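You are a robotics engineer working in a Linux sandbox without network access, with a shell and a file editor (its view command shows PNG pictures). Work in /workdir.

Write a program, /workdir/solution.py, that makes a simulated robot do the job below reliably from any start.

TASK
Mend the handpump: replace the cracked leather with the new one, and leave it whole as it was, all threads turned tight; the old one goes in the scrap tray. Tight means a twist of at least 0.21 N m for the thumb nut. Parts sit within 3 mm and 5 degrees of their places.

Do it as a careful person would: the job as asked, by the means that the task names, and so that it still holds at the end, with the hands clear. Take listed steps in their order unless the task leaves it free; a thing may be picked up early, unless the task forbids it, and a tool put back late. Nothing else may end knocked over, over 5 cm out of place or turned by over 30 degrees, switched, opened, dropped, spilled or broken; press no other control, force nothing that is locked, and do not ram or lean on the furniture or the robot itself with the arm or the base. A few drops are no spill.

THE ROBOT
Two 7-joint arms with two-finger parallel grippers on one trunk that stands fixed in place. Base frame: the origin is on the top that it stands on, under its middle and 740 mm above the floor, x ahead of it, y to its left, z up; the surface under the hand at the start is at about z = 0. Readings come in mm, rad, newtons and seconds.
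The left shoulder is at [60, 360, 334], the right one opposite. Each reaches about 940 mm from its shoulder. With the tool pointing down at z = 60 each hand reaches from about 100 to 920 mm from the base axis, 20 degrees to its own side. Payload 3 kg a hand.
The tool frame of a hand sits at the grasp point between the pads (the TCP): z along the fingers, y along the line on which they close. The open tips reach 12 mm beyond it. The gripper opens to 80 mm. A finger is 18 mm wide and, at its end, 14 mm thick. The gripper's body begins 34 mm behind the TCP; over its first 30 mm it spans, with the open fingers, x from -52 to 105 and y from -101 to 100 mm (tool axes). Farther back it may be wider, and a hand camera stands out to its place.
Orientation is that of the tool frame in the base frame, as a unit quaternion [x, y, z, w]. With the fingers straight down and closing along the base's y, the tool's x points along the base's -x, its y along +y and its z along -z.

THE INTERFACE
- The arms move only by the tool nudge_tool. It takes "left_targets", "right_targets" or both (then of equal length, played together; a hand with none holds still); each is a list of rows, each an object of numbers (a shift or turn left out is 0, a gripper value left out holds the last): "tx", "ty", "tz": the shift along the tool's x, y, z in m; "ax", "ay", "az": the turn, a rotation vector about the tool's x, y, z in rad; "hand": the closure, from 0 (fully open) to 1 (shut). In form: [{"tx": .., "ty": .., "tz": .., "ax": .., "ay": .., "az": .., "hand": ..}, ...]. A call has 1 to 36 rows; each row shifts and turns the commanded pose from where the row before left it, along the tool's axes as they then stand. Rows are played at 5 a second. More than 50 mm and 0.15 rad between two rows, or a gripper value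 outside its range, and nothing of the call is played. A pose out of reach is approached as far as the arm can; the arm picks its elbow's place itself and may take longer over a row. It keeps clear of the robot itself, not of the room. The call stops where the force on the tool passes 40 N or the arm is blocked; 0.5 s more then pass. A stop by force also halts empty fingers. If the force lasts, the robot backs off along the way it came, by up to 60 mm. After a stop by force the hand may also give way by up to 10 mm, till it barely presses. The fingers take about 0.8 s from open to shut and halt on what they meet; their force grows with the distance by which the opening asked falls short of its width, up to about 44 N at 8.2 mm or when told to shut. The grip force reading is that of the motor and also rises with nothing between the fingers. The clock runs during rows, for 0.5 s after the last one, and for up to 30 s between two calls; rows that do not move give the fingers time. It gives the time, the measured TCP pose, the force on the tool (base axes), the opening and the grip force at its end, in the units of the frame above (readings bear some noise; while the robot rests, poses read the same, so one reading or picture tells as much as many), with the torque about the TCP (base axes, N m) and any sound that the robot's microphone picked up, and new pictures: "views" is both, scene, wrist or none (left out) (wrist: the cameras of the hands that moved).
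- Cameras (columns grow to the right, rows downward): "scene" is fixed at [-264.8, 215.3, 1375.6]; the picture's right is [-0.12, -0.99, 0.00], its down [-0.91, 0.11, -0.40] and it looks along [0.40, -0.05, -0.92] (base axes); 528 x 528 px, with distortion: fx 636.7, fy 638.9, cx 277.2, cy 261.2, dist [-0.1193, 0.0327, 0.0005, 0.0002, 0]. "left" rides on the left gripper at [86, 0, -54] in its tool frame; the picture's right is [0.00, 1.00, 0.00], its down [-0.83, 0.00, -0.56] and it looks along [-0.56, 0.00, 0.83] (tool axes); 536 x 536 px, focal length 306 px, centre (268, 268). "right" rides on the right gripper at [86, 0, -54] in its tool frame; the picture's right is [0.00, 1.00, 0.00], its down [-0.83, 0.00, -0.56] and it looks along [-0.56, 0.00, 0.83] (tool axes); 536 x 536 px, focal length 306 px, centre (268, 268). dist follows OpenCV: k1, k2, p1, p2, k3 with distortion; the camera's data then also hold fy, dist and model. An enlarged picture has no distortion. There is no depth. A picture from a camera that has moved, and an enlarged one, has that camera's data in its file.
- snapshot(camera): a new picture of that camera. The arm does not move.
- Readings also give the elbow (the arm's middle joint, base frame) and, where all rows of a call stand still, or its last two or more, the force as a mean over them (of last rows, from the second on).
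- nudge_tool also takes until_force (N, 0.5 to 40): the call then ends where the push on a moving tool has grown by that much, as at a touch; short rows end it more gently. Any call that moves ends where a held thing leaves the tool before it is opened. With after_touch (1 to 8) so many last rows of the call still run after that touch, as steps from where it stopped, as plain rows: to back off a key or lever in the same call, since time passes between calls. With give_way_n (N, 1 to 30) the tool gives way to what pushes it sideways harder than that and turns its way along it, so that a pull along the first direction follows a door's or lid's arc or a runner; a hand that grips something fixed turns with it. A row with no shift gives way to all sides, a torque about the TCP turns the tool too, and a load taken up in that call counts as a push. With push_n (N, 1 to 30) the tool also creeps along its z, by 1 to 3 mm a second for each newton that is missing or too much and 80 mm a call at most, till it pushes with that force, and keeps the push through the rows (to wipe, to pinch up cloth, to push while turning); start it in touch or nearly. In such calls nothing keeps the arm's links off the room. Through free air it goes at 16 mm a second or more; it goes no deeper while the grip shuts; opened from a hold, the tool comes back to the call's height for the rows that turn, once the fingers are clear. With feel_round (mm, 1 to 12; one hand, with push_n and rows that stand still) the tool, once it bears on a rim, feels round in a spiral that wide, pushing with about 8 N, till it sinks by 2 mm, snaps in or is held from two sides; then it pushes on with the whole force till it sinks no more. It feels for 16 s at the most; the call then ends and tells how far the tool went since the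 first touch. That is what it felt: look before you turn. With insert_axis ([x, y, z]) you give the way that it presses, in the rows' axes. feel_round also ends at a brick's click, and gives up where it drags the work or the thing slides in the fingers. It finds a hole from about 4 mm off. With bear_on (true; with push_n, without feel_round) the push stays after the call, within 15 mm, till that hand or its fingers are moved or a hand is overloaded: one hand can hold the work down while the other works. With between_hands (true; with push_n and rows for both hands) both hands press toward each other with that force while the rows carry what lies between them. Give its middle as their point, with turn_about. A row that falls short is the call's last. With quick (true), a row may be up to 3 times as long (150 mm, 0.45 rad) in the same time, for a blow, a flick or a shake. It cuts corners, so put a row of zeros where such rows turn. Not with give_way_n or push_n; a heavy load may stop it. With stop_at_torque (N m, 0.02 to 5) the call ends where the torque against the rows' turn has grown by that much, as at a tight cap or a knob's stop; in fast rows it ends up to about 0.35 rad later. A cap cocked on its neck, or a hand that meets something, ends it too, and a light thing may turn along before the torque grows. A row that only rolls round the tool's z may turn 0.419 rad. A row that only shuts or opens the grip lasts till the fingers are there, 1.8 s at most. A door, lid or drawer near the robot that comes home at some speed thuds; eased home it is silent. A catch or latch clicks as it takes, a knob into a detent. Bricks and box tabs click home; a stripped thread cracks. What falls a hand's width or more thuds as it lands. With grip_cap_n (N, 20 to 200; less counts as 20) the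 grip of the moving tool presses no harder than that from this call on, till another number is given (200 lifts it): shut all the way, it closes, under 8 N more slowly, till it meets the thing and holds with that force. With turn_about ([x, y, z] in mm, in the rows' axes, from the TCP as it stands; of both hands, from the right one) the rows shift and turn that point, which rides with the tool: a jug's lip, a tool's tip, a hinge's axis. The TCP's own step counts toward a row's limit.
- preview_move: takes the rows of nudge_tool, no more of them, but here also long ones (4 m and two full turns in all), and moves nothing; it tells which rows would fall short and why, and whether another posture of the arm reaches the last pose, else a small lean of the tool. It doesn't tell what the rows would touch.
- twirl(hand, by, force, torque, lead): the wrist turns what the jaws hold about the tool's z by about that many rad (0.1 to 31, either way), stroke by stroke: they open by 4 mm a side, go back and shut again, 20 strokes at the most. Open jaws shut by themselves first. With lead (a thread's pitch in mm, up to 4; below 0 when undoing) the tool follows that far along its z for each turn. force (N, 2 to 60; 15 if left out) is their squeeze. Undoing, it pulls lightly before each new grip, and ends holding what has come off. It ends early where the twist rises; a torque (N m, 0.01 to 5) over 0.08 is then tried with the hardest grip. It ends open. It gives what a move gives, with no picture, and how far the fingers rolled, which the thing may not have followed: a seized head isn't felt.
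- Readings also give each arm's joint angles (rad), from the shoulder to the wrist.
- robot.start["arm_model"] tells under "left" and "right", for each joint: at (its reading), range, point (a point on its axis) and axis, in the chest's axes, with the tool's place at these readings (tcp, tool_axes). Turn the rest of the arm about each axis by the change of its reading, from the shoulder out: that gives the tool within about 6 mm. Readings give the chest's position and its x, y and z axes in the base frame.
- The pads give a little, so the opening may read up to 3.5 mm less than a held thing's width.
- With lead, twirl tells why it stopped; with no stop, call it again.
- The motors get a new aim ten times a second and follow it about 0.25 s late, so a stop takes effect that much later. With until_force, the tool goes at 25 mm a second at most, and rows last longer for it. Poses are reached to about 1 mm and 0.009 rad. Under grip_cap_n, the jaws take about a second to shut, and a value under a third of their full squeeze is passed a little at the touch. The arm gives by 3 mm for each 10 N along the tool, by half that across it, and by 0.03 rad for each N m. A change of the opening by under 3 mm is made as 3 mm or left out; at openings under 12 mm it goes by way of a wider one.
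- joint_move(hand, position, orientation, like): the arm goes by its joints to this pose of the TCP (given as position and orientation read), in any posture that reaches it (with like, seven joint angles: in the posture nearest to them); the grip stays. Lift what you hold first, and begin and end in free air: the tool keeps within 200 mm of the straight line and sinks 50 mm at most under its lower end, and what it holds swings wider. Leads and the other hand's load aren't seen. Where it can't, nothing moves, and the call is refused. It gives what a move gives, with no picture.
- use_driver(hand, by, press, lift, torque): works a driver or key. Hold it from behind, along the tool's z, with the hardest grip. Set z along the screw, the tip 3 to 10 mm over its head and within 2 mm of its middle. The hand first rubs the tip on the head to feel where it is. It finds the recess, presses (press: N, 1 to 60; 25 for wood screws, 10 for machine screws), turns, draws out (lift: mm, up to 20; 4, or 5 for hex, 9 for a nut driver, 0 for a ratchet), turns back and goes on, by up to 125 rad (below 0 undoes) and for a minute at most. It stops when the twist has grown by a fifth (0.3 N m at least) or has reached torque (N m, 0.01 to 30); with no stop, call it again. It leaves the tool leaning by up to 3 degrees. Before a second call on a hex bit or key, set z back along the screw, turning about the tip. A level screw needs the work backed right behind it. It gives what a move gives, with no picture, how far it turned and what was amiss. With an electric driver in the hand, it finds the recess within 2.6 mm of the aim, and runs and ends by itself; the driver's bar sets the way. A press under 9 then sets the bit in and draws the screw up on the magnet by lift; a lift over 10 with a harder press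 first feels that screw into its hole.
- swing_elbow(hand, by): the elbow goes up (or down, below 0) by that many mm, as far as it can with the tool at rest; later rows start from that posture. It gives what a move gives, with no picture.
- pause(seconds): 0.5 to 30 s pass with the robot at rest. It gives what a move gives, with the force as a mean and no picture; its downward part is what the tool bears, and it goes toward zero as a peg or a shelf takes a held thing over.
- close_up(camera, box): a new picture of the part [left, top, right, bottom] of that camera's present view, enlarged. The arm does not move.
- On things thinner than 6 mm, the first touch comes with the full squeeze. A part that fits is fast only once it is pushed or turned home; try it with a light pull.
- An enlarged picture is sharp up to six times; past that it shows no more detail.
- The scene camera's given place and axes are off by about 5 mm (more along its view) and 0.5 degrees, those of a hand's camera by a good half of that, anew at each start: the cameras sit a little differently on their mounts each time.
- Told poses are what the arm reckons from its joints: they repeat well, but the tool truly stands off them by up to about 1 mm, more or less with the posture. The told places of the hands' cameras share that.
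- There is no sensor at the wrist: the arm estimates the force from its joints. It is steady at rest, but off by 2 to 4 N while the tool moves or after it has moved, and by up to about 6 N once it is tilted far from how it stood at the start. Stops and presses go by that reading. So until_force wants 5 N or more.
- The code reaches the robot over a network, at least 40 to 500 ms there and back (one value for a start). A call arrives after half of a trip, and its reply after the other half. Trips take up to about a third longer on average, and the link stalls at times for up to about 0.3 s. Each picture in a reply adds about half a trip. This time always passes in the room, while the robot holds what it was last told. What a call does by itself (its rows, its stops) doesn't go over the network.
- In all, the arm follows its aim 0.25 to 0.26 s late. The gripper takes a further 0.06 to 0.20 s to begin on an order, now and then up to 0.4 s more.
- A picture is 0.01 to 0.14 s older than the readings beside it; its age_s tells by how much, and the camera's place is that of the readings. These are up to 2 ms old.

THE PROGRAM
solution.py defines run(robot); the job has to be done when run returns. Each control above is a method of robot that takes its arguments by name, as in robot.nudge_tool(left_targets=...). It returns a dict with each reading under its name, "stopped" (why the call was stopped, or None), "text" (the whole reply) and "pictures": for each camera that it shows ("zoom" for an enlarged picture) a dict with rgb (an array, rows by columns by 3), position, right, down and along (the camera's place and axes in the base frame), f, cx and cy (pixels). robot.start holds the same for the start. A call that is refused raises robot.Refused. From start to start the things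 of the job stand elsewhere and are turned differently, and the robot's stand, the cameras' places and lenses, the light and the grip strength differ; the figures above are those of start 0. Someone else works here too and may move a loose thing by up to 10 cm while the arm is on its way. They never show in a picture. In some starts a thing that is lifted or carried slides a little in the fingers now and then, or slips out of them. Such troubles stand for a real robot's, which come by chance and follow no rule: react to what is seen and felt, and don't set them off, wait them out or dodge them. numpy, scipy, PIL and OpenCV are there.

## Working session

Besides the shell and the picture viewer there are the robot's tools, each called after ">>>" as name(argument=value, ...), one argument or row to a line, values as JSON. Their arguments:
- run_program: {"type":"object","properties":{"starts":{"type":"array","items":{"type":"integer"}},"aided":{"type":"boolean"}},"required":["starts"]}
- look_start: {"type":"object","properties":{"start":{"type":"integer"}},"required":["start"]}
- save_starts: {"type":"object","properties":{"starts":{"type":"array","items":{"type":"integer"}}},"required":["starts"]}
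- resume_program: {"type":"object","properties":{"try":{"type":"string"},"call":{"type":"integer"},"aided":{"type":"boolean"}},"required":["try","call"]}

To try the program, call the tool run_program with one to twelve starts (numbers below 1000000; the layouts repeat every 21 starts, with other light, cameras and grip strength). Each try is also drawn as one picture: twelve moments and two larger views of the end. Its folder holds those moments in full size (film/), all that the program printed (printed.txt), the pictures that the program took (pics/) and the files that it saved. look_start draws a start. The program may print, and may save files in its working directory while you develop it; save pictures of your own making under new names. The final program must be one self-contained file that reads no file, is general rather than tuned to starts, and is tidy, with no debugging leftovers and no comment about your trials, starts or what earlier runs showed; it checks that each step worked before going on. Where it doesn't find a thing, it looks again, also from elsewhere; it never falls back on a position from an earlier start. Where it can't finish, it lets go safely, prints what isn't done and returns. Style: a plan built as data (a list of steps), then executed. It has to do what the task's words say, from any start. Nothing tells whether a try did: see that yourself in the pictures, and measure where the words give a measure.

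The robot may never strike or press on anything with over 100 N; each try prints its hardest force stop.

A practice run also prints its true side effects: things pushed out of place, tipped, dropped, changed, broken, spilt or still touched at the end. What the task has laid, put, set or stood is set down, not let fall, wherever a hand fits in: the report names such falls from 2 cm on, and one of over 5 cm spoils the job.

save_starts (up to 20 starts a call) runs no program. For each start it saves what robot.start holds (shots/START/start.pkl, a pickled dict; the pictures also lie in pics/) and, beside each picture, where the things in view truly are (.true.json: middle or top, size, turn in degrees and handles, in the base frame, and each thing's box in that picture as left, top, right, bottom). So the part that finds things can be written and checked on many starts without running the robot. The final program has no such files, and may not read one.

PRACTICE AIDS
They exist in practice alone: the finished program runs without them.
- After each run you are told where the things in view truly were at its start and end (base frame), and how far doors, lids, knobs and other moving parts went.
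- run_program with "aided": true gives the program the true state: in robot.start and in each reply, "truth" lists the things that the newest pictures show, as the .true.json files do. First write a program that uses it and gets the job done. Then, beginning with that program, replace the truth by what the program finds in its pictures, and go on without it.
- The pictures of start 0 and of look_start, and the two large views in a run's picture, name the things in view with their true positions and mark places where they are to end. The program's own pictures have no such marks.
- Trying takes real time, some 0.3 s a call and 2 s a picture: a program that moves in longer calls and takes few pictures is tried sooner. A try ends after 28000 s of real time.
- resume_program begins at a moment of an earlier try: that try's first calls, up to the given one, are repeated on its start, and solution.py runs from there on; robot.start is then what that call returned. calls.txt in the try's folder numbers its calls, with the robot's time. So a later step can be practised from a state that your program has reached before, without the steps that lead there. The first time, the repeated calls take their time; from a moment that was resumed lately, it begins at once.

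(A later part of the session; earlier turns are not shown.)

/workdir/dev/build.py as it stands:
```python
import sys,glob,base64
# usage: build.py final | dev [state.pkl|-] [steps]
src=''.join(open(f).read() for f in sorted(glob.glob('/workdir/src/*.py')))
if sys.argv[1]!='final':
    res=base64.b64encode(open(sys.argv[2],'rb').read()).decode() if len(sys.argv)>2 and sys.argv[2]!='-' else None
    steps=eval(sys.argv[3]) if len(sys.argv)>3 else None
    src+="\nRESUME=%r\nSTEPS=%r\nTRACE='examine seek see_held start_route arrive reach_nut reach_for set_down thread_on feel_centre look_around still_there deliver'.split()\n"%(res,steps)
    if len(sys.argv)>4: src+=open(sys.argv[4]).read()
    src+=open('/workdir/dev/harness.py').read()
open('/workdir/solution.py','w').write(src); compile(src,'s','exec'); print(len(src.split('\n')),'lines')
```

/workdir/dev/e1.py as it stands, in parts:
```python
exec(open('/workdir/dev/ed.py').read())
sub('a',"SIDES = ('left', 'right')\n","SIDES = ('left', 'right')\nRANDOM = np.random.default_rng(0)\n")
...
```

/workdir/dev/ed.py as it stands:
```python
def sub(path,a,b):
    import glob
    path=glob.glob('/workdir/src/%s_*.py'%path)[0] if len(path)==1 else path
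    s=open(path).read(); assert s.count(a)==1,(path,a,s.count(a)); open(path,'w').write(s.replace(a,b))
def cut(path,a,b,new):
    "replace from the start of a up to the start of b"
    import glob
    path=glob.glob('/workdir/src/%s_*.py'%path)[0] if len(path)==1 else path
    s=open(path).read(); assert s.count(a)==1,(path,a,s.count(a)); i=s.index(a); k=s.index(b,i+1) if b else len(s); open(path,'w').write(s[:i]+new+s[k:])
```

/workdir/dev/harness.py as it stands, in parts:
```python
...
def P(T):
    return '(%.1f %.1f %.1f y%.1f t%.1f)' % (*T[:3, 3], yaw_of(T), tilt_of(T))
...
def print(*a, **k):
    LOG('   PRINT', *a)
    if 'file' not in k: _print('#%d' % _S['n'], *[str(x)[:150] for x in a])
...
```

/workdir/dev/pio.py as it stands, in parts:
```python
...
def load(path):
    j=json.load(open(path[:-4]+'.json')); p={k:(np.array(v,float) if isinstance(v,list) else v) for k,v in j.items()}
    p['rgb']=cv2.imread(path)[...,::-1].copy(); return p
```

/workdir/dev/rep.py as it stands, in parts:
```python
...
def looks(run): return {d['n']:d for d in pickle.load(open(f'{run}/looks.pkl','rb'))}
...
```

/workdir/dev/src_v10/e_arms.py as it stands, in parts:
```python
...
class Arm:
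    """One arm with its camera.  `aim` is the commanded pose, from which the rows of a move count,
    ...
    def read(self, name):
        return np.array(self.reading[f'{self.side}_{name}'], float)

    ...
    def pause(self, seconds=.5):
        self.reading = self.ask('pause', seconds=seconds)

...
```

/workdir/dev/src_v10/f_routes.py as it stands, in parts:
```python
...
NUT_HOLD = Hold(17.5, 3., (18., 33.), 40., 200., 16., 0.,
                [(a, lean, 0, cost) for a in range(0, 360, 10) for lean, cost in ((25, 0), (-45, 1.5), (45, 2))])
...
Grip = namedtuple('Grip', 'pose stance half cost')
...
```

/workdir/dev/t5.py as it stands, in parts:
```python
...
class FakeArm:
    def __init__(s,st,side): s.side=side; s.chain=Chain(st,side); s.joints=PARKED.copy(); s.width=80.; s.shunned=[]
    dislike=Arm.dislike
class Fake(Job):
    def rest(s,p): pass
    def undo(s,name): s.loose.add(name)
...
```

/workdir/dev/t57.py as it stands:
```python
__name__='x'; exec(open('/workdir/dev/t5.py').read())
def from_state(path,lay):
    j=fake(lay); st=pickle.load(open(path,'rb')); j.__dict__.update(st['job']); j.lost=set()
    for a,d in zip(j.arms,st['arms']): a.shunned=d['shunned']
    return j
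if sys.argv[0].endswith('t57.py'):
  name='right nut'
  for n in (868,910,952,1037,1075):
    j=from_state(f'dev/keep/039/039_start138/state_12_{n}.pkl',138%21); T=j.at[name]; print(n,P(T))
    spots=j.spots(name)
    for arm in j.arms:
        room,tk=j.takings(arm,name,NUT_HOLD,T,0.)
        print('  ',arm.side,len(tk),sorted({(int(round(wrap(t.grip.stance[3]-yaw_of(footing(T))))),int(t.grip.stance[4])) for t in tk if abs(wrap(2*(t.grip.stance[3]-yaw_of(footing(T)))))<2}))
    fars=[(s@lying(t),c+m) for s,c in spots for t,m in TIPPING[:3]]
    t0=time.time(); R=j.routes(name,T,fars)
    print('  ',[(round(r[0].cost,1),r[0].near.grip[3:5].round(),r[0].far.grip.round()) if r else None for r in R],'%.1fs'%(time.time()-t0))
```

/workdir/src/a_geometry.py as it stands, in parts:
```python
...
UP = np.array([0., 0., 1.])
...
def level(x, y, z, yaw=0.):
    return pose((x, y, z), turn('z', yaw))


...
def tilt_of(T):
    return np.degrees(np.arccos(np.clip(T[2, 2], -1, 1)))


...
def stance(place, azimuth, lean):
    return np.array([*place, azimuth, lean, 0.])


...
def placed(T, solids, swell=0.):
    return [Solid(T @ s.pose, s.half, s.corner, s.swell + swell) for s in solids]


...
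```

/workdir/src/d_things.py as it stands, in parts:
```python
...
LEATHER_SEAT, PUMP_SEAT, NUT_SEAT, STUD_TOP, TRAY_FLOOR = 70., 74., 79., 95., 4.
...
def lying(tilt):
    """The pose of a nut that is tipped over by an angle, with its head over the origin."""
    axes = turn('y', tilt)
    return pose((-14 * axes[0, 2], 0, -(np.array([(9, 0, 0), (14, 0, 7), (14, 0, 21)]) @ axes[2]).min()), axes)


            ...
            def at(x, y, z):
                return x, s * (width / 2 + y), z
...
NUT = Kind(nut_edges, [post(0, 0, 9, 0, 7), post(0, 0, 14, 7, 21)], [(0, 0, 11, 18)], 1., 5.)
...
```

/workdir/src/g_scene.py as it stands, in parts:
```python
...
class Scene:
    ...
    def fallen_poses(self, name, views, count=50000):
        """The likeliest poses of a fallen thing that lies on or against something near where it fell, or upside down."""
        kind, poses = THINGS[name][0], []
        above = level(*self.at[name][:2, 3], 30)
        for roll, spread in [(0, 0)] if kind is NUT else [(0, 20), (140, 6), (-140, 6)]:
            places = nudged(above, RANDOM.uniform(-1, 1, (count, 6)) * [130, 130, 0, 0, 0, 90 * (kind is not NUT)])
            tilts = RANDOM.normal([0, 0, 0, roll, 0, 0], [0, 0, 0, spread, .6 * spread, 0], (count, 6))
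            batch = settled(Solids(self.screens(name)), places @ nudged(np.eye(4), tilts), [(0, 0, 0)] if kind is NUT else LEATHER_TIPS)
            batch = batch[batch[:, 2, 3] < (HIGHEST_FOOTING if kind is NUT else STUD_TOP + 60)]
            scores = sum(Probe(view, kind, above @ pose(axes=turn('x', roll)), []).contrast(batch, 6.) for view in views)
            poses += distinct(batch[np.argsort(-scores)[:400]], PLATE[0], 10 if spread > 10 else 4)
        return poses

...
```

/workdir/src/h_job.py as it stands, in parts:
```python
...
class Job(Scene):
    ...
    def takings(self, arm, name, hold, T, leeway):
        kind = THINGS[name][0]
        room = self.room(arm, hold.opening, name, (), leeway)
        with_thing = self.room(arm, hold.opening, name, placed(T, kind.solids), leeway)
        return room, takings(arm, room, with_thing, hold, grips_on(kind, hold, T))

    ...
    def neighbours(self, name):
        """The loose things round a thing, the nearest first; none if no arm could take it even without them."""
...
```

```bash
cd /workdir; python3 - <<'E'
exec(open('dev/ed.py').read())
sub('g','batch[batch[:, 2, 3] < (HIGHEST_FOOTING if kind is NUT else STUD_TOP + 60)]','batch[(batch[:, 2, 3] < HIGHEST_FOOTING) | (kind is not NUT)]')
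sub('dev/t5.py','    dislike=Arm.dislike\n','    dislike=Arm.dislike\n    def pause(s): pass\n')
E
export OMP_NUM_THREADS=1; cat > dev/t68.py <<'E'
__name__='x'; exec(open('/workdir/dev/t57.py').read())
for s,name in ((152,'right nut'),(156,'right nut'),(147,'left nut')):
    d=f'dev/keep/040/040_start{s}'; f=max(glob.glob(d+'/state_*.pkl'),key=lambda p:int(p.split('_')[-1][:-4]))
    j=from_state(f,s%21); t=time.time(); print(s,list(j.neighbours(name)),round(time.time()-t))
E
python3 dev/t68.py; python3 dev/t5.py 3 | cut -c1-140; python3 dev/build.py final
```

```text
152 [] 0
156 [] 0
147 [] 0
--- 3 [186.  30.] [  90. -187.]
right nut l c2.5 [325, 102] [186. -32. -90.  25.] [ 270. -150.  -90.   25.]  path 3 2 t 2
left nut  r c2.9 [74, 278] [186.  92.  90.  25.] [360.  90.  90.  25.]  path 3 3 t 1
pump      r c4.3 [76, 26] [186.  30. -90. -48.] [ 270. -300. -120.  -48.]  path 2 2 t 1
cracked l r c1.7 [178, 300] [186.  30. -90.  -0.] [331. 333. -59.  -0.]  path 3 2 t 3
new leath l c5.4 [187, 269] [  90. -187.  -45.  -25.] [186.  30.  75. -25.]  path 4 5 t 11
pump      r c1.6 [79, 26] [ 270. -300. -120.  -48.] [186.  30. -90. -48.]  path 2 2 t 3
left nut  r c1.5 [83, 285] [360.  90.  80.  25.] [186.  92.  90.  25.]  path 2 3 t 2
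right nut l c1.3 [341, 90] [ 270. -150.  -90.   25.] [186. -32. -90.  25.]  path 2 4 t 2
1946 lines
```

>>> run_program(
  starts=[163,164,165,166,167,168,169,170,171,172,173,174],
)

```text
start 163: the program ran to its end; ended at 1912 s after 816 calls; force stops 0; side effects: none; picture: runs/041_start163/film.png
truly, at the start (base frame, mm): new leather middle [78.0, -171.0, 11.0], turned -126.0 degrees; brass pump middle [147.0, 80.0, 156.0], turned -90.0 degrees; thumb nut middle [136.0, 142.0, 89.0], turned -90.0 degrees; thumb nut middle [136.0, 18.0, 89.0], turned -90.0 degrees; scrap top [308.0, 334.0, 4.0], turned -120.0 degrees; pump leaflet middle [414.0, -194.0, 133.0], turned -107.0 degrees; scrap tray middle [308.0, 334.0, 16.0], turned -120.0 degrees
truly, at the end (base frame, mm): new leather middle [136.0, 80.0, 81.0], turned -89.0 degrees; brass pump middle [147.0, 79.0, 156.0], turned -90.0 degrees; thumb nut middle [136.0, 142.0, 89.0], turned -164.0 degrees; thumb nut middle [136.0, 18.0, 89.0], turned -131.0 degrees; cracked leather middle [311.0, 333.0, 15.0], turned -120.0 degrees; scrap top [308.0, 334.0, 4.0], turned -120.0 degrees; pump leaflet middle [414.0, -194.0, 133.0], turned -107.0 degrees
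Done. Twist in N m: left nut 0.58, right nut 0.49

start 164: the program ran to its end; ended at 2201 s after 853 calls; force stops 0; side effects: none; picture: runs/041_start164/film.png
truly, at the start (base frame, mm): new leather middle [7.0, -177.0, 11.0], turned -53.0 degrees; brass pump middle [147.0, -20.0, 156.0], turned -90.0 degrees; thumb nut middle [136.0, 42.0, 89.0], turned -90.0 degrees; thumb nut middle [136.0, -82.0, 89.0], turned -90.0 degrees; cracked leather middle [136.0, -20.0, 81.0], turned -90.0 degrees; scrap top [278.0, 275.0, 4.0], turned -79.0 degrees; pump leaflet middle [387.0, -370.0, 133.0], turned -99.0 degrees; scrap tray middle [278.0, 275.0, 16.0], turned -79.0 degrees
truly, at the end (base frame, mm): new leather middle [136.0, -19.0, 81.0], turned -90.0 degrees; brass pump middle [147.0, -21.0, 156.0], turned -90.0 degrees; thumb nut middle [136.0, 42.0, 89.0], turned -104.0 degrees; thumb nut middle [136.0, -82.0, 89.0], turned -125.0 degrees; cracked leather middle [278.0, 276.0, 15.0], turned -78.0 degrees; scrap top [278.0, 275.0, 4.0], turned -79.0 degrees; pump leaflet middle [387.0, -370.0, 133.0], turned -99.0 degrees
the left arm does not get there
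the left arm does not get there
Done. Twist in N m: left nut 0.60, right nut 0.39

start 165: the program ran to its end; ended at 1610 s after 754 calls; force stops 0; side effects: none; picture: runs/041_start165/film.png
truly, at the start (base frame, mm): new leather middle [173.0, -226.0, 11.0], turned -79.0 degrees; brass pump middle [197.0, 30.0, 156.0], turned -90.0 degrees; thumb nut middle [186.0, 92.0, 89.0], turned -90.0 degrees; thumb nut middle [186.0, -32.0, 89.0], turned -90.0 degrees; cracked leather middle [186.0, 30.0, 81.0], turned -90.0 degrees; scrap top [366.0, 209.0, 4.0], turned -92.0 degrees; pump leaflet middle [477.0, -202.0, 133.0], turned -75.0 degrees; scrap tray middle [366.0, 209.0, 16.0], turned -92.0 degrees
truly, at the end (base frame, mm): new leather middle [186.0, 30.0, 81.0], turned -89.0 degrees; brass pump middle [197.0, 31.0, 156.0], turned -90.0 degrees; thumb nut middle [186.0, 92.0, 89.0], turned -123.0 degrees; thumb nut middle [186.0, -32.0, 89.0], turned -143.0 degrees; cracked leather middle [367.0, 208.0, 15.0], turned -93.0 degrees; scrap top [366.0, 209.0, 4.0], turned -92.0 degrees; pump leaflet middle [477.0, -202.0, 133.0], turned -75.0 degrees
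the left arm does not get there
Done. Twist in N m: left nut 0.49, right nut 0.58

start 166: the program ran to its end; ended at 1642 s after 731 calls; force stops 0; side effects: none; picture: runs/041_start166/film.png
truly, at the start (base frame, mm): new leather middle [226.0, -304.0, 11.0], turned 153.0 degrees; brass pump middle [197.0, -70.0, 156.0], turned -90.0 degrees; thumb nut middle [186.0, -8.0, 89.0], turned -90.0 degrees; thumb nut middle [186.0, -132.0, 89.0], turned -90.0 degrees; cracked leather middle [186.0, -70.0, 81.0], turned -90.0 degrees; scrap top [228.0, 203.0, 4.0], turned -57.0 degrees; pump leaflet middle [499.0, -307.0, 133.0], turned -98.0 degrees
truly, at the end (base frame, mm): new leather middle [186.0, -70.0, 81.0], turned -90.0 degrees; brass pump middle [197.0, -70.0, 156.0], turned -90.0 degrees; thumb nut middle [186.0, -8.0, 89.0], turned -124.0 degrees; thumb nut middle [186.0, -132.0, 89.0], turned -129.0 degrees; cracked leather middle [227.0, 203.0, 15.0], turned -57.0 degrees; scrap top [228.0, 203.0, 4.0], turned -57.0 degrees; pump leaflet middle [499.0, -307.0, 133.0], turned -98.0 degrees
Done. Twist in N m: left nut 0.47, right nut 0.44

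start 167: the program ran to its end; ended at 1493 s after 682 calls; force stops 0; side effects: none; picture: runs/041_start167/film.png
truly, at the start (base frame, mm): new leather middle [89.0, -156.0, 11.0], turned 143.0 degrees; brass pump middle [197.0, 30.0, 156.0], turned -90.0 degrees; thumb nut middle [186.0, 92.0, 89.0], turned -90.0 degrees; thumb nut middle [186.0, -32.0, 89.0], turned -90.0 degrees; cracked leather middle [186.0, 30.0, 81.0], turned -90.0 degrees; scrap top [290.0, 234.0, 4.0], turned -62.0 degrees; pump leaflet middle [465.0, -239.0, 133.0], turned -98.0 degrees; scrap tray middle [290.0, 234.0, 16.0], turned -62.0 degrees
truly, at the end (base frame, mm): new leather middle [186.0, 29.0, 81.0], turned -90.0 degrees; brass pump middle [198.0, 30.0, 156.0], turned -90.0 degrees; thumb nut middle [186.0, 92.0, 89.0], turned -112.0 degrees; thumb nut middle [186.0, -32.0, 89.0], turned -92.0 degrees; cracked leather middle [292.0, 233.0, 15.0], turned -61.0 degrees; scrap top [290.0, 234.0, 4.0], turned -62.0 degrees; pump leaflet middle [465.0, -239.0, 133.0], turned -98.0 degrees
Done. Twist in N m: left nut 0.51, right nut 0.54

start 168: the program ran to its end; ended at 1787 s after 700 calls; force stops 0; side effects: none; picture: runs/041_start168/film.png
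truly, at the start (base frame, mm): new leather middle [138.0, -95.0, 11.0], turned 149.0 degrees; brass pump middle [197.0, 80.0, 156.0], turned -90.0 degrees; thumb nut middle [186.0, 142.0, 89.0], turned -90.0 degrees; thumb nut middle [186.0, 18.0, 89.0], turned -90.0 degrees; scrap top [272.0, 355.0, 4.0], turned -116.0 degrees; pump leaflet middle [488.0, -112.0, 133.0], turned -85.0 degrees; scrap tray middle [272.0, 355.0, 16.0], turned -116.0 degrees
truly, at the end (base frame, mm): new leather middle [187.0, 80.0, 81.0], turned -90.0 degrees; brass pump middle [198.0, 80.0, 156.0], turned -90.0 degrees; thumb nut middle [186.0, 142.0, 89.0], turned -110.0 degrees; thumb nut middle [186.0, 18.0, 89.0], turned -128.0 degrees; cracked leather middle [275.0, 356.0, 15.0], turned -116.0 degrees; scrap top [272.0, 355.0, 4.0], turned -116.0 degrees
Done. Twist in N m: left nut 0.71, right nut 0.51

start 169: the program ran to its end; ended at 2387 s after 1104 calls; force stops 0; side effects: none; picture: runs/041_start169/film.png
truly, at the start (base frame, mm): new leather middle [120.0, -231.0, 11.0], turned -6.0 degrees; brass pump middle [197.0, -70.0, 156.0], turned -90.0 degrees; thumb nut middle [186.0, -8.0, 89.0], turned -90.0 degrees; thumb nut middle [186.0, -132.0, 89.0], turned -90.0 degrees; cracked leather middle [186.0, -70.0, 81.0], turned -90.0 degrees; scrap top [185.0, 143.0, 4.0], turned -94.0 degrees; pump leaflet middle [518.0, -236.0, 133.0], turned -86.0 degrees
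truly, at the end (base frame, mm): new leather middle [186.0, -71.0, 81.0], turned -91.0 degrees; brass pump middle [197.0, -69.0, 156.0], turned -90.0 degrees; thumb nut middle [186.0, -8.0, 89.0], turned -128.0 degrees; thumb nut middle [186.0, -132.0, 89.0], turned -128.0 degrees; cracked leather middle [188.0, 136.0, 15.0], turned -93.0 degrees; scrap top [185.0, 143.0, 4.0], turned -94.0 degrees
there is no clear path for the arm
lay the new leather on the base: the fingers do not get round the new leather
lay the new leather on the base: the left arm stopped: stopped in row 6 (left hand): the held thing left the tool; the commanded pose is now the measured one
Done. Twist in N m: left nut 0.50, right nut 0.46

start 170: the program ran to its end; ended at 1541 s after 645 calls; force stops 0; side effects: none; picture: runs/041_start170/film.png
truly, at the start (base frame, mm): new leather middle [111.0, -181.0, 11.0], turned -140.0 degrees; brass pump middle [197.0, -20.0, 156.0], turned -90.0 degrees; thumb nut middle [186.0, 42.0, 89.0], turned -90.0 degrees; thumb nut middle [186.0, -82.0, 89.0], turned -90.0 degrees; cracked leather middle [186.0, -20.0, 81.0], turned -90.0 degrees; scrap top [221.0, 189.0, 4.0], turned -78.0 degrees; pump leaflet middle [496.0, -164.0, 133.0], turned -99.0 degrees; scrap tray middle [221.0, 189.0, 16.0], turned -78.0 degrees
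truly, at the end (base frame, mm): new leather middle [187.0, -19.0, 81.0], turned -90.0 degrees; brass pump middle [197.0, -21.0, 156.0], turned -91.0 degrees; thumb nut middle [186.0, 42.0, 89.0], turned -75.0 degrees; thumb nut middle [186.0, -82.0, 89.0], turned -145.0 degrees; cracked leather middle [220.0, 187.0, 15.0], turned -83.0 degrees; scrap top [221.0, 189.0, 4.0], turned -78.0 degrees
Done. Twist in N m: left nut 0.69, right nut 0.49

start 171: the program ran to its end; ended at 1887 s after 790 calls; force stops 0; side effects: none; picture: runs/041_start171/film.png
truly, at the start (base frame, mm): new leather middle [90.0, -187.0, 11.0], turned 150.0 degrees; brass pump middle [197.0, 30.0, 156.0], turned -90.0 degrees; thumb nut middle [186.0, 92.0, 89.0], turned -90.0 degrees; thumb nut middle [186.0, -32.0, 89.0], turned -90.0 degrees; cracked leather middle [186.0, 30.0, 81.0], turned -90.0 degrees; scrap top [331.0, 333.0, 4.0], turned -59.0 degrees; pump leaflet middle [500.0, -216.0, 133.0], turned -80.0 degrees; scrap tray middle [331.0, 333.0, 16.0], turned -59.0 degrees
truly, at the end (base frame, mm): new leather middle [186.0, 30.0, 81.0], turned -90.0 degrees; brass pump middle [196.0, 31.0, 156.0], turned -90.0 degrees; thumb nut middle [186.0, 92.0, 89.0], turned -118.0 degrees; thumb nut middle [186.0, -32.0, 89.0], turned 86.0 degrees; cracked leather middle [332.0, 333.0, 15.0], turned -59.0 degrees; scrap top [331.0, 333.0, 4.0], turned -59.0 degrees; pump leaflet middle [500.0, -216.0, 133.0], turned -80.0 degrees
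lift off the pump: the right arm stopped: stopped in row 5 (right hand): the held thing left the tool; the commanded pose is now the measured one
Done. Twist in N m: left nut 0.52, right nut 0.47

start 172: the program ran to its end; ended at 1566 s after 709 calls; force stops 0; side effects: none; picture: runs/041_start172/film.png
truly, at the start (base frame, mm): new leather middle [255.0, -247.0, 11.0], turned -87.0 degrees; brass pump middle [197.0, 30.0, 156.0], turned -90.0 degrees; thumb nut middle [186.0, 92.0, 89.0], turned -90.0 degrees; thumb nut middle [186.0, -32.0, 89.0], turned -90.0 degrees; cracked leather middle [186.0, 30.0, 81.0], turned -90.0 degrees; pump leaflet middle [475.0, -181.0, 133.0], turned -88.0 degrees
truly, at the end (base frame, mm): new leather middle [186.0, 31.0, 81.0], turned -89.0 degrees; brass pump middle [197.0, 31.0, 156.0], turned -90.0 degrees; thumb nut middle [186.0, 92.0, 89.0], turned -54.0 degrees; thumb nut middle [186.0, -32.0, 89.0], turned -50.0 degrees; cracked leather middle [360.0, 239.0, 15.0], turned -86.0 degrees; scrap top [360.0, 238.0, 4.0], turned -86.0 degrees; pump leaflet middle [475.0, -181.0, 133.0], turned -88.0 degrees
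Done. Twist in N m: left nut 0.68, right nut 0.45

start 173: the program ran to its end; ended at 1873 s after 774 calls; force stops 0; side effects: none; picture: runs/041_start173/film.png
truly, at the start (base frame, mm): new leather middle [-2.0, -198.0, 11.0], turned -107.0 degrees; brass pump middle [147.0, -20.0, 156.0], turned -90.0 degrees; thumb nut middle [136.0, 42.0, 89.0], turned -90.0 degrees; thumb nut middle [136.0, -82.0, 89.0], turned -90.0 degrees; cracked leather middle [136.0, -20.0, 81.0], turned -90.0 degrees; pump leaflet middle [427.0, -310.0, 133.0], turned -81.0 degrees; scrap tray middle [316.0, 150.0, 16.0], turned -114.0 degrees
truly, at the end (base frame, mm): new leather middle [136.0, -20.0, 81.0], turned -90.0 degrees; brass pump middle [147.0, -21.0, 156.0], turned -90.0 degrees; thumb nut middle [136.0, 42.0, 89.0], turned -62.0 degrees; thumb nut middle [136.0, -82.0, 89.0], turned -123.0 degrees; cracked leather middle [317.0, 152.0, 15.0], turned -113.0 degrees; scrap top [316.0, 150.0, 4.0], turned -114.0 degrees; pump leaflet middle [427.0, -310.0, 133.0], turned -81.0 degrees
Done. Twist in N m: left nut 0.49, right nut 0.45

start 174: the program ran to its end; ended at 1952 s after 826 calls; force stops 0; side effects: none; picture: runs/041_start174/film.png
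truly, at the start (base frame, mm): new leather middle [75.0, -217.0, 11.0], turned -32.0 degrees; brass pump middle [147.0, -20.0, 156.0], turned -90.0 degrees; thumb nut middle [136.0, 42.0, 89.0], turned -90.0 degrees; thumb nut middle [136.0, -82.0, 89.0], turned -90.0 degrees; cracked leather middle [136.0, -20.0, 81.0], turned -90.0 degrees; scrap top [237.0, 291.0, 4.0], turned -117.0 degrees; pump leaflet middle [398.0, -176.0, 133.0], turned -98.0 degrees
truly, at the end (base frame, mm): new leather middle [136.0, -19.0, 81.0], turned -89.0 degrees; brass pump middle [148.0, -20.0, 156.0], turned -90.0 degrees; thumb nut middle [136.0, 42.0, 89.0], turned -142.0 degrees; thumb nut middle [136.0, -82.0, 89.0], turned -110.0 degrees; cracked leather middle [238.0, 296.0, 15.0], turned -140.0 degrees; scrap top [236.0, 292.0, 4.0], turned -117.0 degrees; pump leaflet middle [398.0, -176.0, 133.0], turned -98.0 degrees
Done. Twist in N m: left nut 0.53, right nut 0.50
```

```bash
cd /workdir; cat runs/041_start171/printed.txt; ls runs/041_start171; for d in runs/03[2-9]_start* runs/040_start*; do if tail -1 $d/printed.txt | grep -q Done; then python3 - $d <<'E'
import sys,pickle
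try: L=pickle.load(open(sys.argv[1]+'/looks.pkl','rb'))
except Exception: sys.exit()
t=[x for x in L[-1]['truth'] or [] if x['name']=='thumb nut']
for l in L[-6:]:
    u=[x for x in l['truth'] or [] if x['name']=='thumb nut']
    if len(u)>len(t): t=u
print(sys.argv[1][-3:],[(x['centre'][2],x['yaw']) for x in t],end=' | ')
E
fi; done
```

```text
lift off the pump: the right arm stopped: stopped in row 5 (right hand): the held thing left the tool; the commanded pose is now the measured one
Done. Twist in N m: left nut 0.52, right nut 0.47
calls.txt
film
film.png
pics
printed.txt
solution.py
t61 [(89.0, -121.0), (89.0, 158.0)] | t62 [(89.0, -63.0), (89.0, -135.0)] | t64 [(89.0, -76.0), (89.0, -91.0)] | t65 [(89.0, -141.0), (89.0, -127.0)] | t66 [(89.0, -125.0), (89.0, -127.0)] | t68 [(89.0, -124.0), (89.0, -122.0)] | t77 [(89.0, -150.0), (89.0, -154.0)] | t79 [(89.0, -121.0), (89.0, -141.0)] | t80 [(13.0, -178.0), (11.0, 11.0)] | t85 [(11.0, -91.0), (11.0, -125.0)] | t84 [(11.0, -36.0), (11.0, -55.0)] | 106 [(89.0, -62.0), (89.0, -90.0)] | 107 [(89.0, -142.0), (89.0, -129.0)] | 108 [(89.0, -139.0), (89.0, -137.0)] | 110 [(89.0, -138.0), (89.0, -76.0)] | 111 [(89.0, -148.0), (89.0, -123.0)] | 112 [(89.0, -71.0), (89.0, -134.0)] | 116 [(89.0, -129.0), (89.0, -123.0)] | 118 [(89.0, -152.0), (89.0, 168.0)] | 119 [(89.0, -105.0), (89.0, 25.0)] | 120 [(89.0, -162.0), (89.0, -131.0)] | 121 [(89.0, -131.0), (89.0, -158.0)] | 122 [(89.0, -54.0), (89.0, -100.0)] | 123 [(89.0, -53.0), (89.0, -134.0)] | 124 [(89.0, -140.0), (89.0, 107.0)] | 125 [(89.0, -107.0), (89.0, -143.0)] | 126 [(89.0, -90.0), (89.0, -153.0)] | 127 [(89.0, -120.0), (89.0, -88.0)] | 128 [(89.0, -150.0), (89.0, -91.0)] | 129 [(89.0, -156.0), (89.0, -167.0)] | 130 [(89.0, -144.0), (89.0, -126.0)] | 131 [(89.0, -120.0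), (89.0, -99.0)] | 132 [(89.0, -128.0), (89.0, -158.0)] | 133 [(89.0, -132.0), (89.0, -136.0)] | 134 [(89.0, -133.0), (89.0, -15.0)] | 135 [(89.0, -134.0), (89.0, -42.0)] | 136 [(89.0, -142.0), (89.0, -162.0)] | 137 [(89.0, -116.0), (89.0, -120.0)] | 139 [(89.0, -119.0), (89.0, -126.0)] | 140 [(89.0, -90.0), (89.0, 162.0)] | 141 [(89.0, -141.0), (89.0, -107.0)] | 142 [(89.0, -153.0), (89.0, 167.0)] | 143 [(89.0, -51.0), (89.0, -125.0)] | 144 [(89.0, -119.0), (89.0, -146.0)] | 145 [(89.0, -121.0), (89.0, -103.0)] | 146 [(89.0, -51.0), (89.0, -124.0)] | 148 [(89.0, 163.0), (89.0, -171.0)] | 150 [(89.0, -140.0), (89.0, 94.0)] | 158 [(89.0, -11.0), (89.0, -148.0)] | 162 [(89.0, 177.0), (89.0, -30.0)] | 
```

View /workdir/runs/041_start171/film.png

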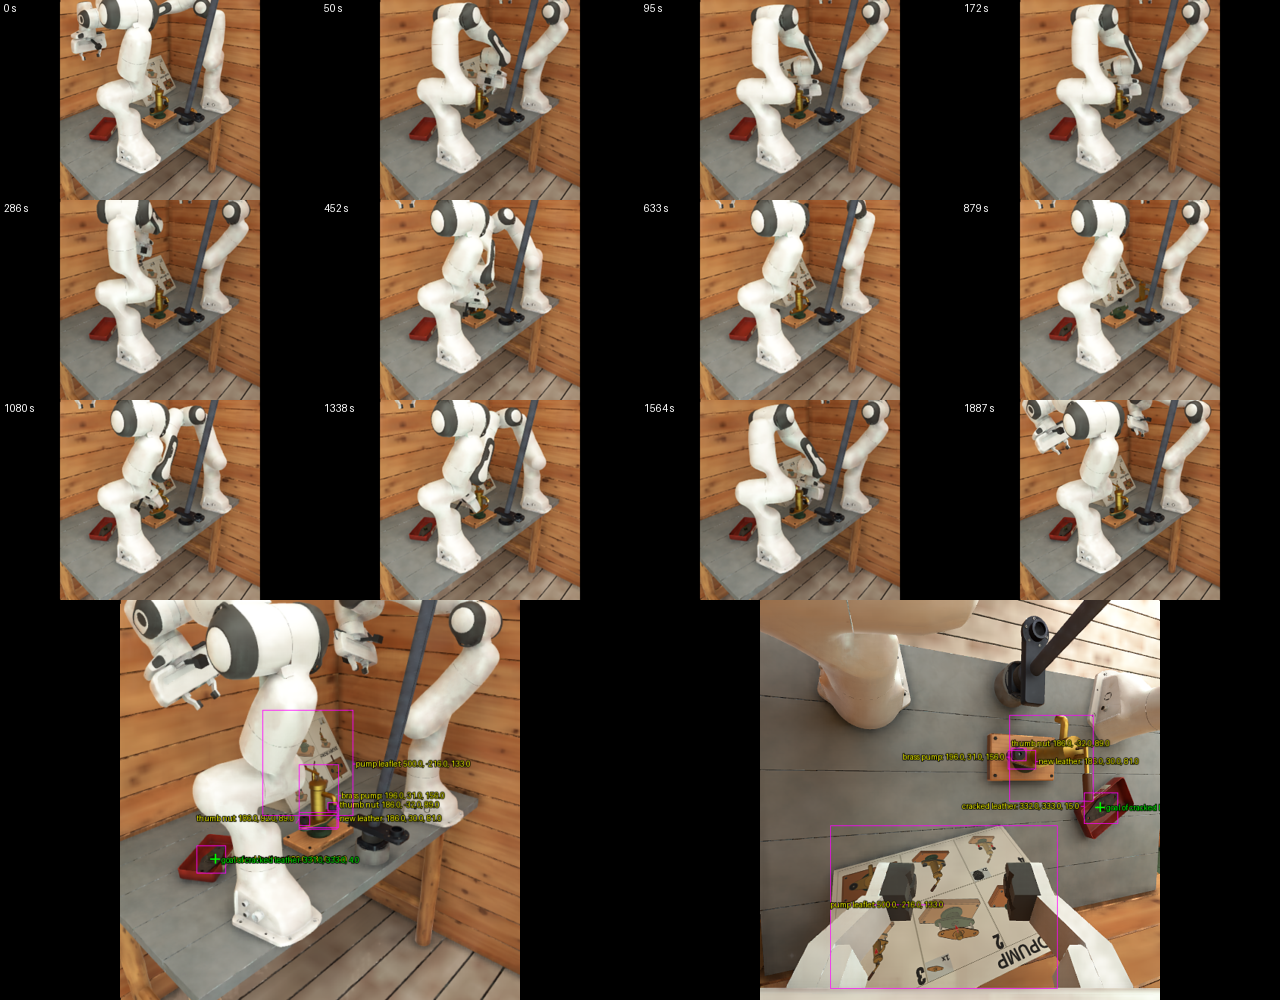

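```bash
cd /workdir; cp -r src dev/src_v11; cp solution.py dev/final_v11.py; grep -E "=== step|PRINT|examine . left nut|> deliver|start_route" runs/040_start147/log.txt | awk '/=== step 5/{p=1} p' | sed -e 's/  */ /g' | cut -c1-170 | awk '!(/start_route/ && /None/)' | head -70
```

```text
=== step 5 ('left nut',) after call 207
 > start_route left nut (185.9 142.0 86.5 y90.0 t0.0) . False -> right [2.1s]
 > examine . left nut (185.9 142.0 86.5 y90.0 t0.0) 1.4 -> (184.8 140.1 86.5 y90.0 t0.0) share 0.84 n 61 [0.1s]
 PRINT lay the left nut aside: TEST DROP of the left nut
=== step 5 () after call 228
 > examine . left nut (410.5 -119.6 32.0 y-0.0 t0.0) -> (427.3 -116.5 46.0 y26.5 t90.0) share 0.61 n 14 [1.8s]
 > examine . left nut (197.2 291.3 32.0 y0.0 t0.0) -> (203.2 275.2 46.0 y20.3 t90.0) share 0.45 n 25 [1.8s]
 > examine . left nut (296.8 72.5 0.0 y0.0 t0.0) -> (312.8 67.2 14.0 y4.7 t90.0) share 0.79 n 106 [2.0s]
 > examine . left nut (271.1 256.4 4.0 y0.0 t0.0) -> (275.1 258.9 25.0 y-180.0 t180.0) share 0.50 n 22 [1.6s]
=== step 5 ('left nut',) after call 245
 > start_route left nut (312.8 67.2 14.0 y4.7 t90.0) . False -> right [11.1s]
 > examine . left nut (312.8 67.2 14.0 y4.7 t90.0) 1.4 -> (312.9 69.0 14.0 y22.1 t90.0) share 0.79 n 62 [1.2s]
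 > deliver right left nut End[298.92 65.09 17.5 143.73 -25. 0. ] End[420. 240. 17.5 315. -25. 0. ] -> None [0.2s]
=== step 5 () after call 266
 > examine . left nut (411.8 241.8 14.0 y161.8 t90.0) -> (404.4 241.7 14.0 y-175.4 t90.0) share 0.89 n 127 [2.0s]
 > examine . left nut (414.9 -130.8 56.0 y-0.0 t0.0) -> (402.1 -123.3 70.0 y22.8 t90.0) share 0.51 n 36 [1.8s]
 > examine . left nut (336.1 338.4 0.0 y-0.0 t0.0) -> (316.4 337.1 14.0 y-12.5 t90.0) share 0.47 n 28 [1.8s]
 > examine . left nut (198.5 310.9 4.0 y-0.0 t0.0) -> (193.2 326.0 18.0 y88.7 t90.0) share 0.56 n 22 [1.7s]
 > examine . left nut (425.1 -257.0 52.0 y0.0 t0.0) -> (441.1 -252.8 66.0 y19.2 t90.0) share 0.40 n 18 [1.8s]
 > examine . left nut (273.8 255.0 4.0 y0.0 t0.0) -> (278.4 255.8 25.0 y-180.0 t180.0) share 0.35 n 20 [1.7s]
=== step 5 ('left nut',) after call 287
 > start_route left nut (404.4 241.7 14.0 y-175.4 t90.0) . False -> left [5.9s]
 > examine . left nut (404.4 241.7 14.0 y-175.4 t90.0) 1.4 -> (406.6 239.6 14.0 y-161.9 t90.0) share 0.97 n 71 [1.2s]
 PRINT lay the left nut aside: the left arm stopped: stopped in row 26 (left hand): the held thing left the tool; the commanded pose is now the measured one
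=== step 5 () after call 307
 > examine . left nut (416.2 410.3 0.0 y-0.0 t0.0) -> (427.0 403.6 14.0 y-25.2 t90.0) share 0.86 n 129 [1.9s]
 > examine . left nut (314.8 300.0 0.0 y-0.0 t0.0) -> (316.0 294.7 14.0 y-55.0 t90.0) share 0.46 n 31 [1.7s]
 > examine . left nut (341.1 440.2 0.0 y-0.0 t0.0) -> (354.8 421.9 14.0 y128.1 t90.0) share 0.45 n 13 [1.6s]
 > examine . left nut (236.2 404.2 4.0 y-0.0 t0.0) -> (246.0 408.5 18.0 y-173.8 t90.0) share 0.53 n 64 [1.7s]
=== step 5 ('left nut',) after call 323
 > start_route left nut (427.0 403.6 14.0 y-25.2 t90.0) . False -> left [3.6s]
 > examine . left nut (427.0 403.6 14.0 y-25.2 t90.0) 1.4 -> (425.3 401.7 14.0 y-23.6 t90.0) share 0.91 n 68 [1.2s]
 > deliver left left nut End[413.87 408.53 17.5 159.56 -12. 0. ] End[420. 270. 17.5 150. -12. 0. ] -> None [0.2s]
=== step 5 () after call 344
 > examine . left nut (434.1 262.9 14.0 y-20.2 t90.0) -> (433.0 265.4 14.0 y-25.1 t90.0) share 0.90 n 135 [1.8s]
 > examine . left nut (195.5 312.8 4.0 y-0.0 t0.0) -> (208.5 317.0 18.0 y104.9 t90.0) share 0.58 n 25 [1.5s]
 > examine . left nut (351.3 370.6 0.0 y-0.0 t0.0) -> (338.7 376.1 14.0 y-18.6 t90.0) share 0.42 n 14 [1.6s]
 > examine . left nut (357.5 399.3 32.0 y-0.0 t0.0) -> (341.2 398.7 46.0 y-19.2 t90.0) share 0.47 n 38 [1.8s]
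=== step 5 ('left nut',) after call 360
 > start_route left nut (433.0 265.4 14.0 y-25.1 t90.0) . False -> right [3.6s]
 > examine . left nut (433.0 265.4 14.0 y-25.1 t90.0) 1.4 -> (429.7 263.0 14.0 y-12.8 t90.0) share 0.90 n 71 [1.0s]
 > deliver right left nut End[420.9 272.39 17.5 330.18 -38. 0. ] End[392.72 211.57 17.76 390. 26. 0. ] -> None [0.2s]
=== step 5 () after call 382
 > examine . left nut (409.3 217.2 3.6 y-173.8 t26.0) -> (406.0 214.7 -0.0 y-173.8 t0.0) share 0.96 n 134 [1.9s]
 > examine . left nut (296.6 270.1 0.0 y0.0 t0.0) -> (279.2 264.1 14.0 y-10.6 t90.0) share 0.52 n 30 [1.7s]
 > examine . left nut (407.0 -101.1 36.0 y0.0 t0.0) -> (417.9 -109.1 50.0 y-45.7 t90.0) share 0.53 n 32 [1.8s]
 > examine . left nut (270.3 241.2 0.0 y-0.0 t0.0) -> (261.0 256.1 14.0 y90.5 t90.0) share 0.47 n 28 [1.8s]
 > examine . left nut (308.3 292.8 0.0 y0.0 t0.0) -> (297.4 302.3 14.0 y129.8 t90.0) share 0.47 n 27 [1.6s]
=== step 6 ('pump',) after call 403
 > start_route pump (185.9 80.0 74.0 y-90.0 t0.0) . False -> left [3.6s]
 > deliver left pump End[185.93 80.04 186. 74.99 -55. 0. ] End[ 270. -330. 112. 225. -55. 0.] -> None [0.8s]
 > examine . left nut (406.0 214.7 -0.0 y-173.8 t0.0) -> (403.1 214.9 -0.0 y-173.8 t0.0) share 0.94 n 132 [1.7s]
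=== step 7 ('cracked leather',) after call 434
 > start_route cracked leather (185.9 80.0 70.0 y-90.0 t0.0) . False -> right [16.1s]
 > deliver right cracked leather End[185.93 80.04 89.2 -90.01 0. -0. ] End[271.46 353.17 23.2 64.9 0. 0. ] -> None [0.4s]
 > examine . left nut (403.1 214.9 -0.0 y-173.8 t0.0) -> (402.3 215.0 -0.0 y-173.8 t0.0) share 0.94 n 131 [1.8s]
=== step 8 ('new leather',) after call 465
 > start_route new leather (185.9 80.0 70.0 y-90.0 t0.0) . True -> left [5.5s]
 > deliver left new leather End[139.7 -94.89 19.2 -25.86 -12. 0. ] End[185.93 80.04 89.2 94.99 -12. 0. ] -> None [0.6s]
 > examine . left nut (402.3 215.0 -0.0 y-173.8 t0.0) -> (402.6 214.6 -0.0 y-173.8 t0.0) share 0.95 n 133 [2.0s]
=== step 9 ('pump',) after call 501
 > start_route pump (185.9 80.0 74.0 y-90.0 t0.0) . True -> left [2.7s]
 > deliver left pump End[ 270.48 -331.36 112. 225.54 -55. -0. ] End[185.93 80.04 186. 74.99 -55. 0. ] -> None [1.6s]
 > examine . left nut (402.6 214.6 -0.0 y-173.8 t0.0) -> (403.3 212.9 -0.0 y-173.8 t0.0) share 0.94 n 131 [1.9s]
=== step 10 ('left nut',) after call 534
 > start_route left nut (185.9 142.0 86.5 y90.0 t0.0) . True -> right [2.2s]
 > examine . left nut (403.3 212.9 -0.0 y-173.8 t0.0) 1.4 -> (402.4 211.4 -0.0 y-173.8 t0.0) share 0.82 n 60 [1.3s]
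 PRINT put the left nut on: TEST DROP of the left nut
=== step 10 () after call 555
 > examine . left nut (168.0 214.9 0.0 y-0.0 t0.0) -> (167.3 214.8 -0.0 y0.0 t0.0) share 0.86 n 56 [1.1s]
```

```bash
cd /workdir; grep -E "=== step|PRINT|examine . left nut|> deliver|start_route" runs/040_start147/log.txt | awk '/after call 555/{p=1} p' | sed -e 's/  */ /g' | cut -c1-150 | grep -v "share 0.[345]" | awk '!(/start_route/ && /None/)' | head -30; grep -o "thumb n\[[^]]*\] y\S* t\S*" runs/040_start147/log.txt | tail -6; cat > dev/t69.py <<'E'
__name__='x'; exec(open('/workdir/dev/t57.py').read())
j=from_state(glob.glob('dev/keep/040/040_start147/state_10_555.pkl')[0],0); print({k:P(v) for k,v in j.at.items()}); name='left nut'
for T in (level(167,215,0),level(167,215,0)@lying(180)):
  j.at[name]=T
  for lw in (0,6,12):
    print(tilt_of(T),lw,[len(j.takings(a,name,NUT_HOLD,T,lw)[1]) for a in j.arms])
E
python3 dev/t69.py
```

```text
=== step 10 () after call 555
 > examine . left nut (168.0 214.9 0.0 y-0.0 t0.0) -> (167.3 214.8 -0.0 y0.0 t0.0) share 0.86 n 56 [1.1s]
 > examine . left nut (200.6 179.9 0.0 y90.1 t0.0) -> (205.9 176.6 14.0 y46.9 t90.0) share 0.69 n 11 [1.2s]
=== step 10 ('left nut',) after call 574
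 PRINT put the left nut on: neither arm has a way to carry the left nut
=== step 10 ('left nut',) after call 588
 PRINT put the left nut on: neither arm has a way to carry the left nut
 > examine . left nut (170.7 217.0 -0.0 y0.0 t0.0) -> (177.5 225.9 14.0 y8.1 t90.0) share 0.65 n 46 [1.0s]
=== step 10 ('left nut',) after call 600
 PRINT the right arm does not get there
 PRINT the right arm does not get there
 PRINT the right arm does not get there
 PRINT the right arm does not get there
 PRINT put the left nut on: neither arm has a way to carry the left nut
 > examine . left nut (177.5 225.9 14.0 y8.1 t90.0) -> (178.1 223.8 14.0 y-8.1 t90.0) share 0.63 n 45 [1.2s]
=== step 10 ('left nut',) after call 770
 PRINT the right arm does not get there
 PRINT the right arm does not get there
 PRINT the right arm does not get there
 PRINT put the left nut on: neither arm has a way to carry the left nut
 > examine . left nut (178.1 223.8 14.0 y-8.1 t90.0) -> (177.1 224.6 14.0 y-61.2 t90.0) share 0.66 n 47 [1.0s]
=== step 10 ('left nut',) after call 880
 PRINT the right arm does not get there
 PRINT the right arm does not get there
 PRINT the right arm does not get there
 PRINT put the left nut on: neither arm has a way to carry the left nut
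 > examine . left nut (177.1 224.6 14.0 y-61.2 t90.0) -> (169.9 216.3 -0.0 y-133.8 t0.0) share 0.60 n 39 [1.1s]
=== step 10 ('left nut',) after call 1016
 PRINT put the left nut on: neither arm has a way to carry the left nut
 > examine . left nut (169.9 216.3 -0.0 y-133.8 t0.0) -> (166.6 214.1 -0.0 y-133.8 t0.0) share 0.86 n 56 [1.2s]
thumb n[417 240 13] y88 t90
thumb n[416 405 13] y-110 t90
thumb n[424 267 47] y-123 t85
thumb n[421 267 13] y-119 t90
thumb n[391 210 46] y-94 t26
thumb n[403 213 11] y-98 t0
{'base': '(185.9 80.0 0.0 y-90.0 t0.0)', 'pump': '(185.9 80.0 74.0 y-90.0 t0.0)', 'cracked leather': '(271.8 353.1 4.0 y65.0 t0.0)', 'right nut': '(365.7 -166.2 -0.1 y-0.0 t0.4)', 'left nut': '(202.0 179.6 0.0 y90.1 t0.0)', 'tray': '(274.2 355.4 -0.0 y64.6 t0.0)', 'new leather': '(185.9 80.0 70.0 y-90.0 t0.0)', 'leaflet': '(491.5 -113.4 0.0 y-84.8 t0.0)'}
0.0 0 [0, 0]
0.0 6 [0, 0]
0.0 12 [0, 0]
180.0 0 [0, 0]
180.0 6 [0, 1]
180.0 12 [0, 1]
```

```bash
cd /workdir; export OMP_NUM_THREADS=1; cat > dev/t69.py <<'E'
__name__='x'; exec(open('/workdir/dev/t57.py').read())
from collections import Counter
def allgrips(T,leans,rolls=(0,)):
    out=[]
    for a in range(0,360,10):
        for l in leans:
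            for r in rolls:
                s=stance(T[:3,3]*[1,1,0]+17.5*UP,a,l); s[5]=r; out.append(Grip(T,s,0,0.))
    return out
for st,name,xy in (('147/state_10_555','left nut',(167,215)),('156/state_3_*','right nut',(157,-293)),('152/state_10_*','right nut',(130,-267)),('151/state_3_*','right nut',(37,-42)),('161/state_3_*','right nut',(161,-87)),('154/state_12_*','right nut',(408,-91))):
  j=from_state(sorted(glob.glob('dev/keep/040/040_start'+st+'.pkl'))[-1],int(st[:3])%21); T=level(*xy,0); j.at[name]=T
  for op,lw in ((40,12),(34,12)):
    o=[]
    for a in j.arms:
      room=j.room(a,op,name,(),lw); w=j.room(a,op,name,placed(T,NUT.solids),lw)
      tk=takings(a,room,w,NUT_HOLD,allgrips(T,(-62,-50,-38,-25,-12,0,12,25,38,50)))
      o.append(dict(Counter(int(t.grip.stance[4]) for t in tk)))
    print(st[:3],op,o)
E
python3 dev/t69.py
```

```text
147 40 [{}, {0: 4}]
147 34 [{}, {0: 3}]
156 40 [{25: 26}, {}]
156 34 [{25: 35}, {}]
152 40 [{}, {}]
152 34 [{}, {}]
151 40 [{}, {}]
151 34 [{}, {}]
161 40 [{25: 17, -38: 4}, {}]
161 34 [{25: 13, -38: 14}, {}]
154 40 [{}, {}]
154 34 [{}, {}]
```

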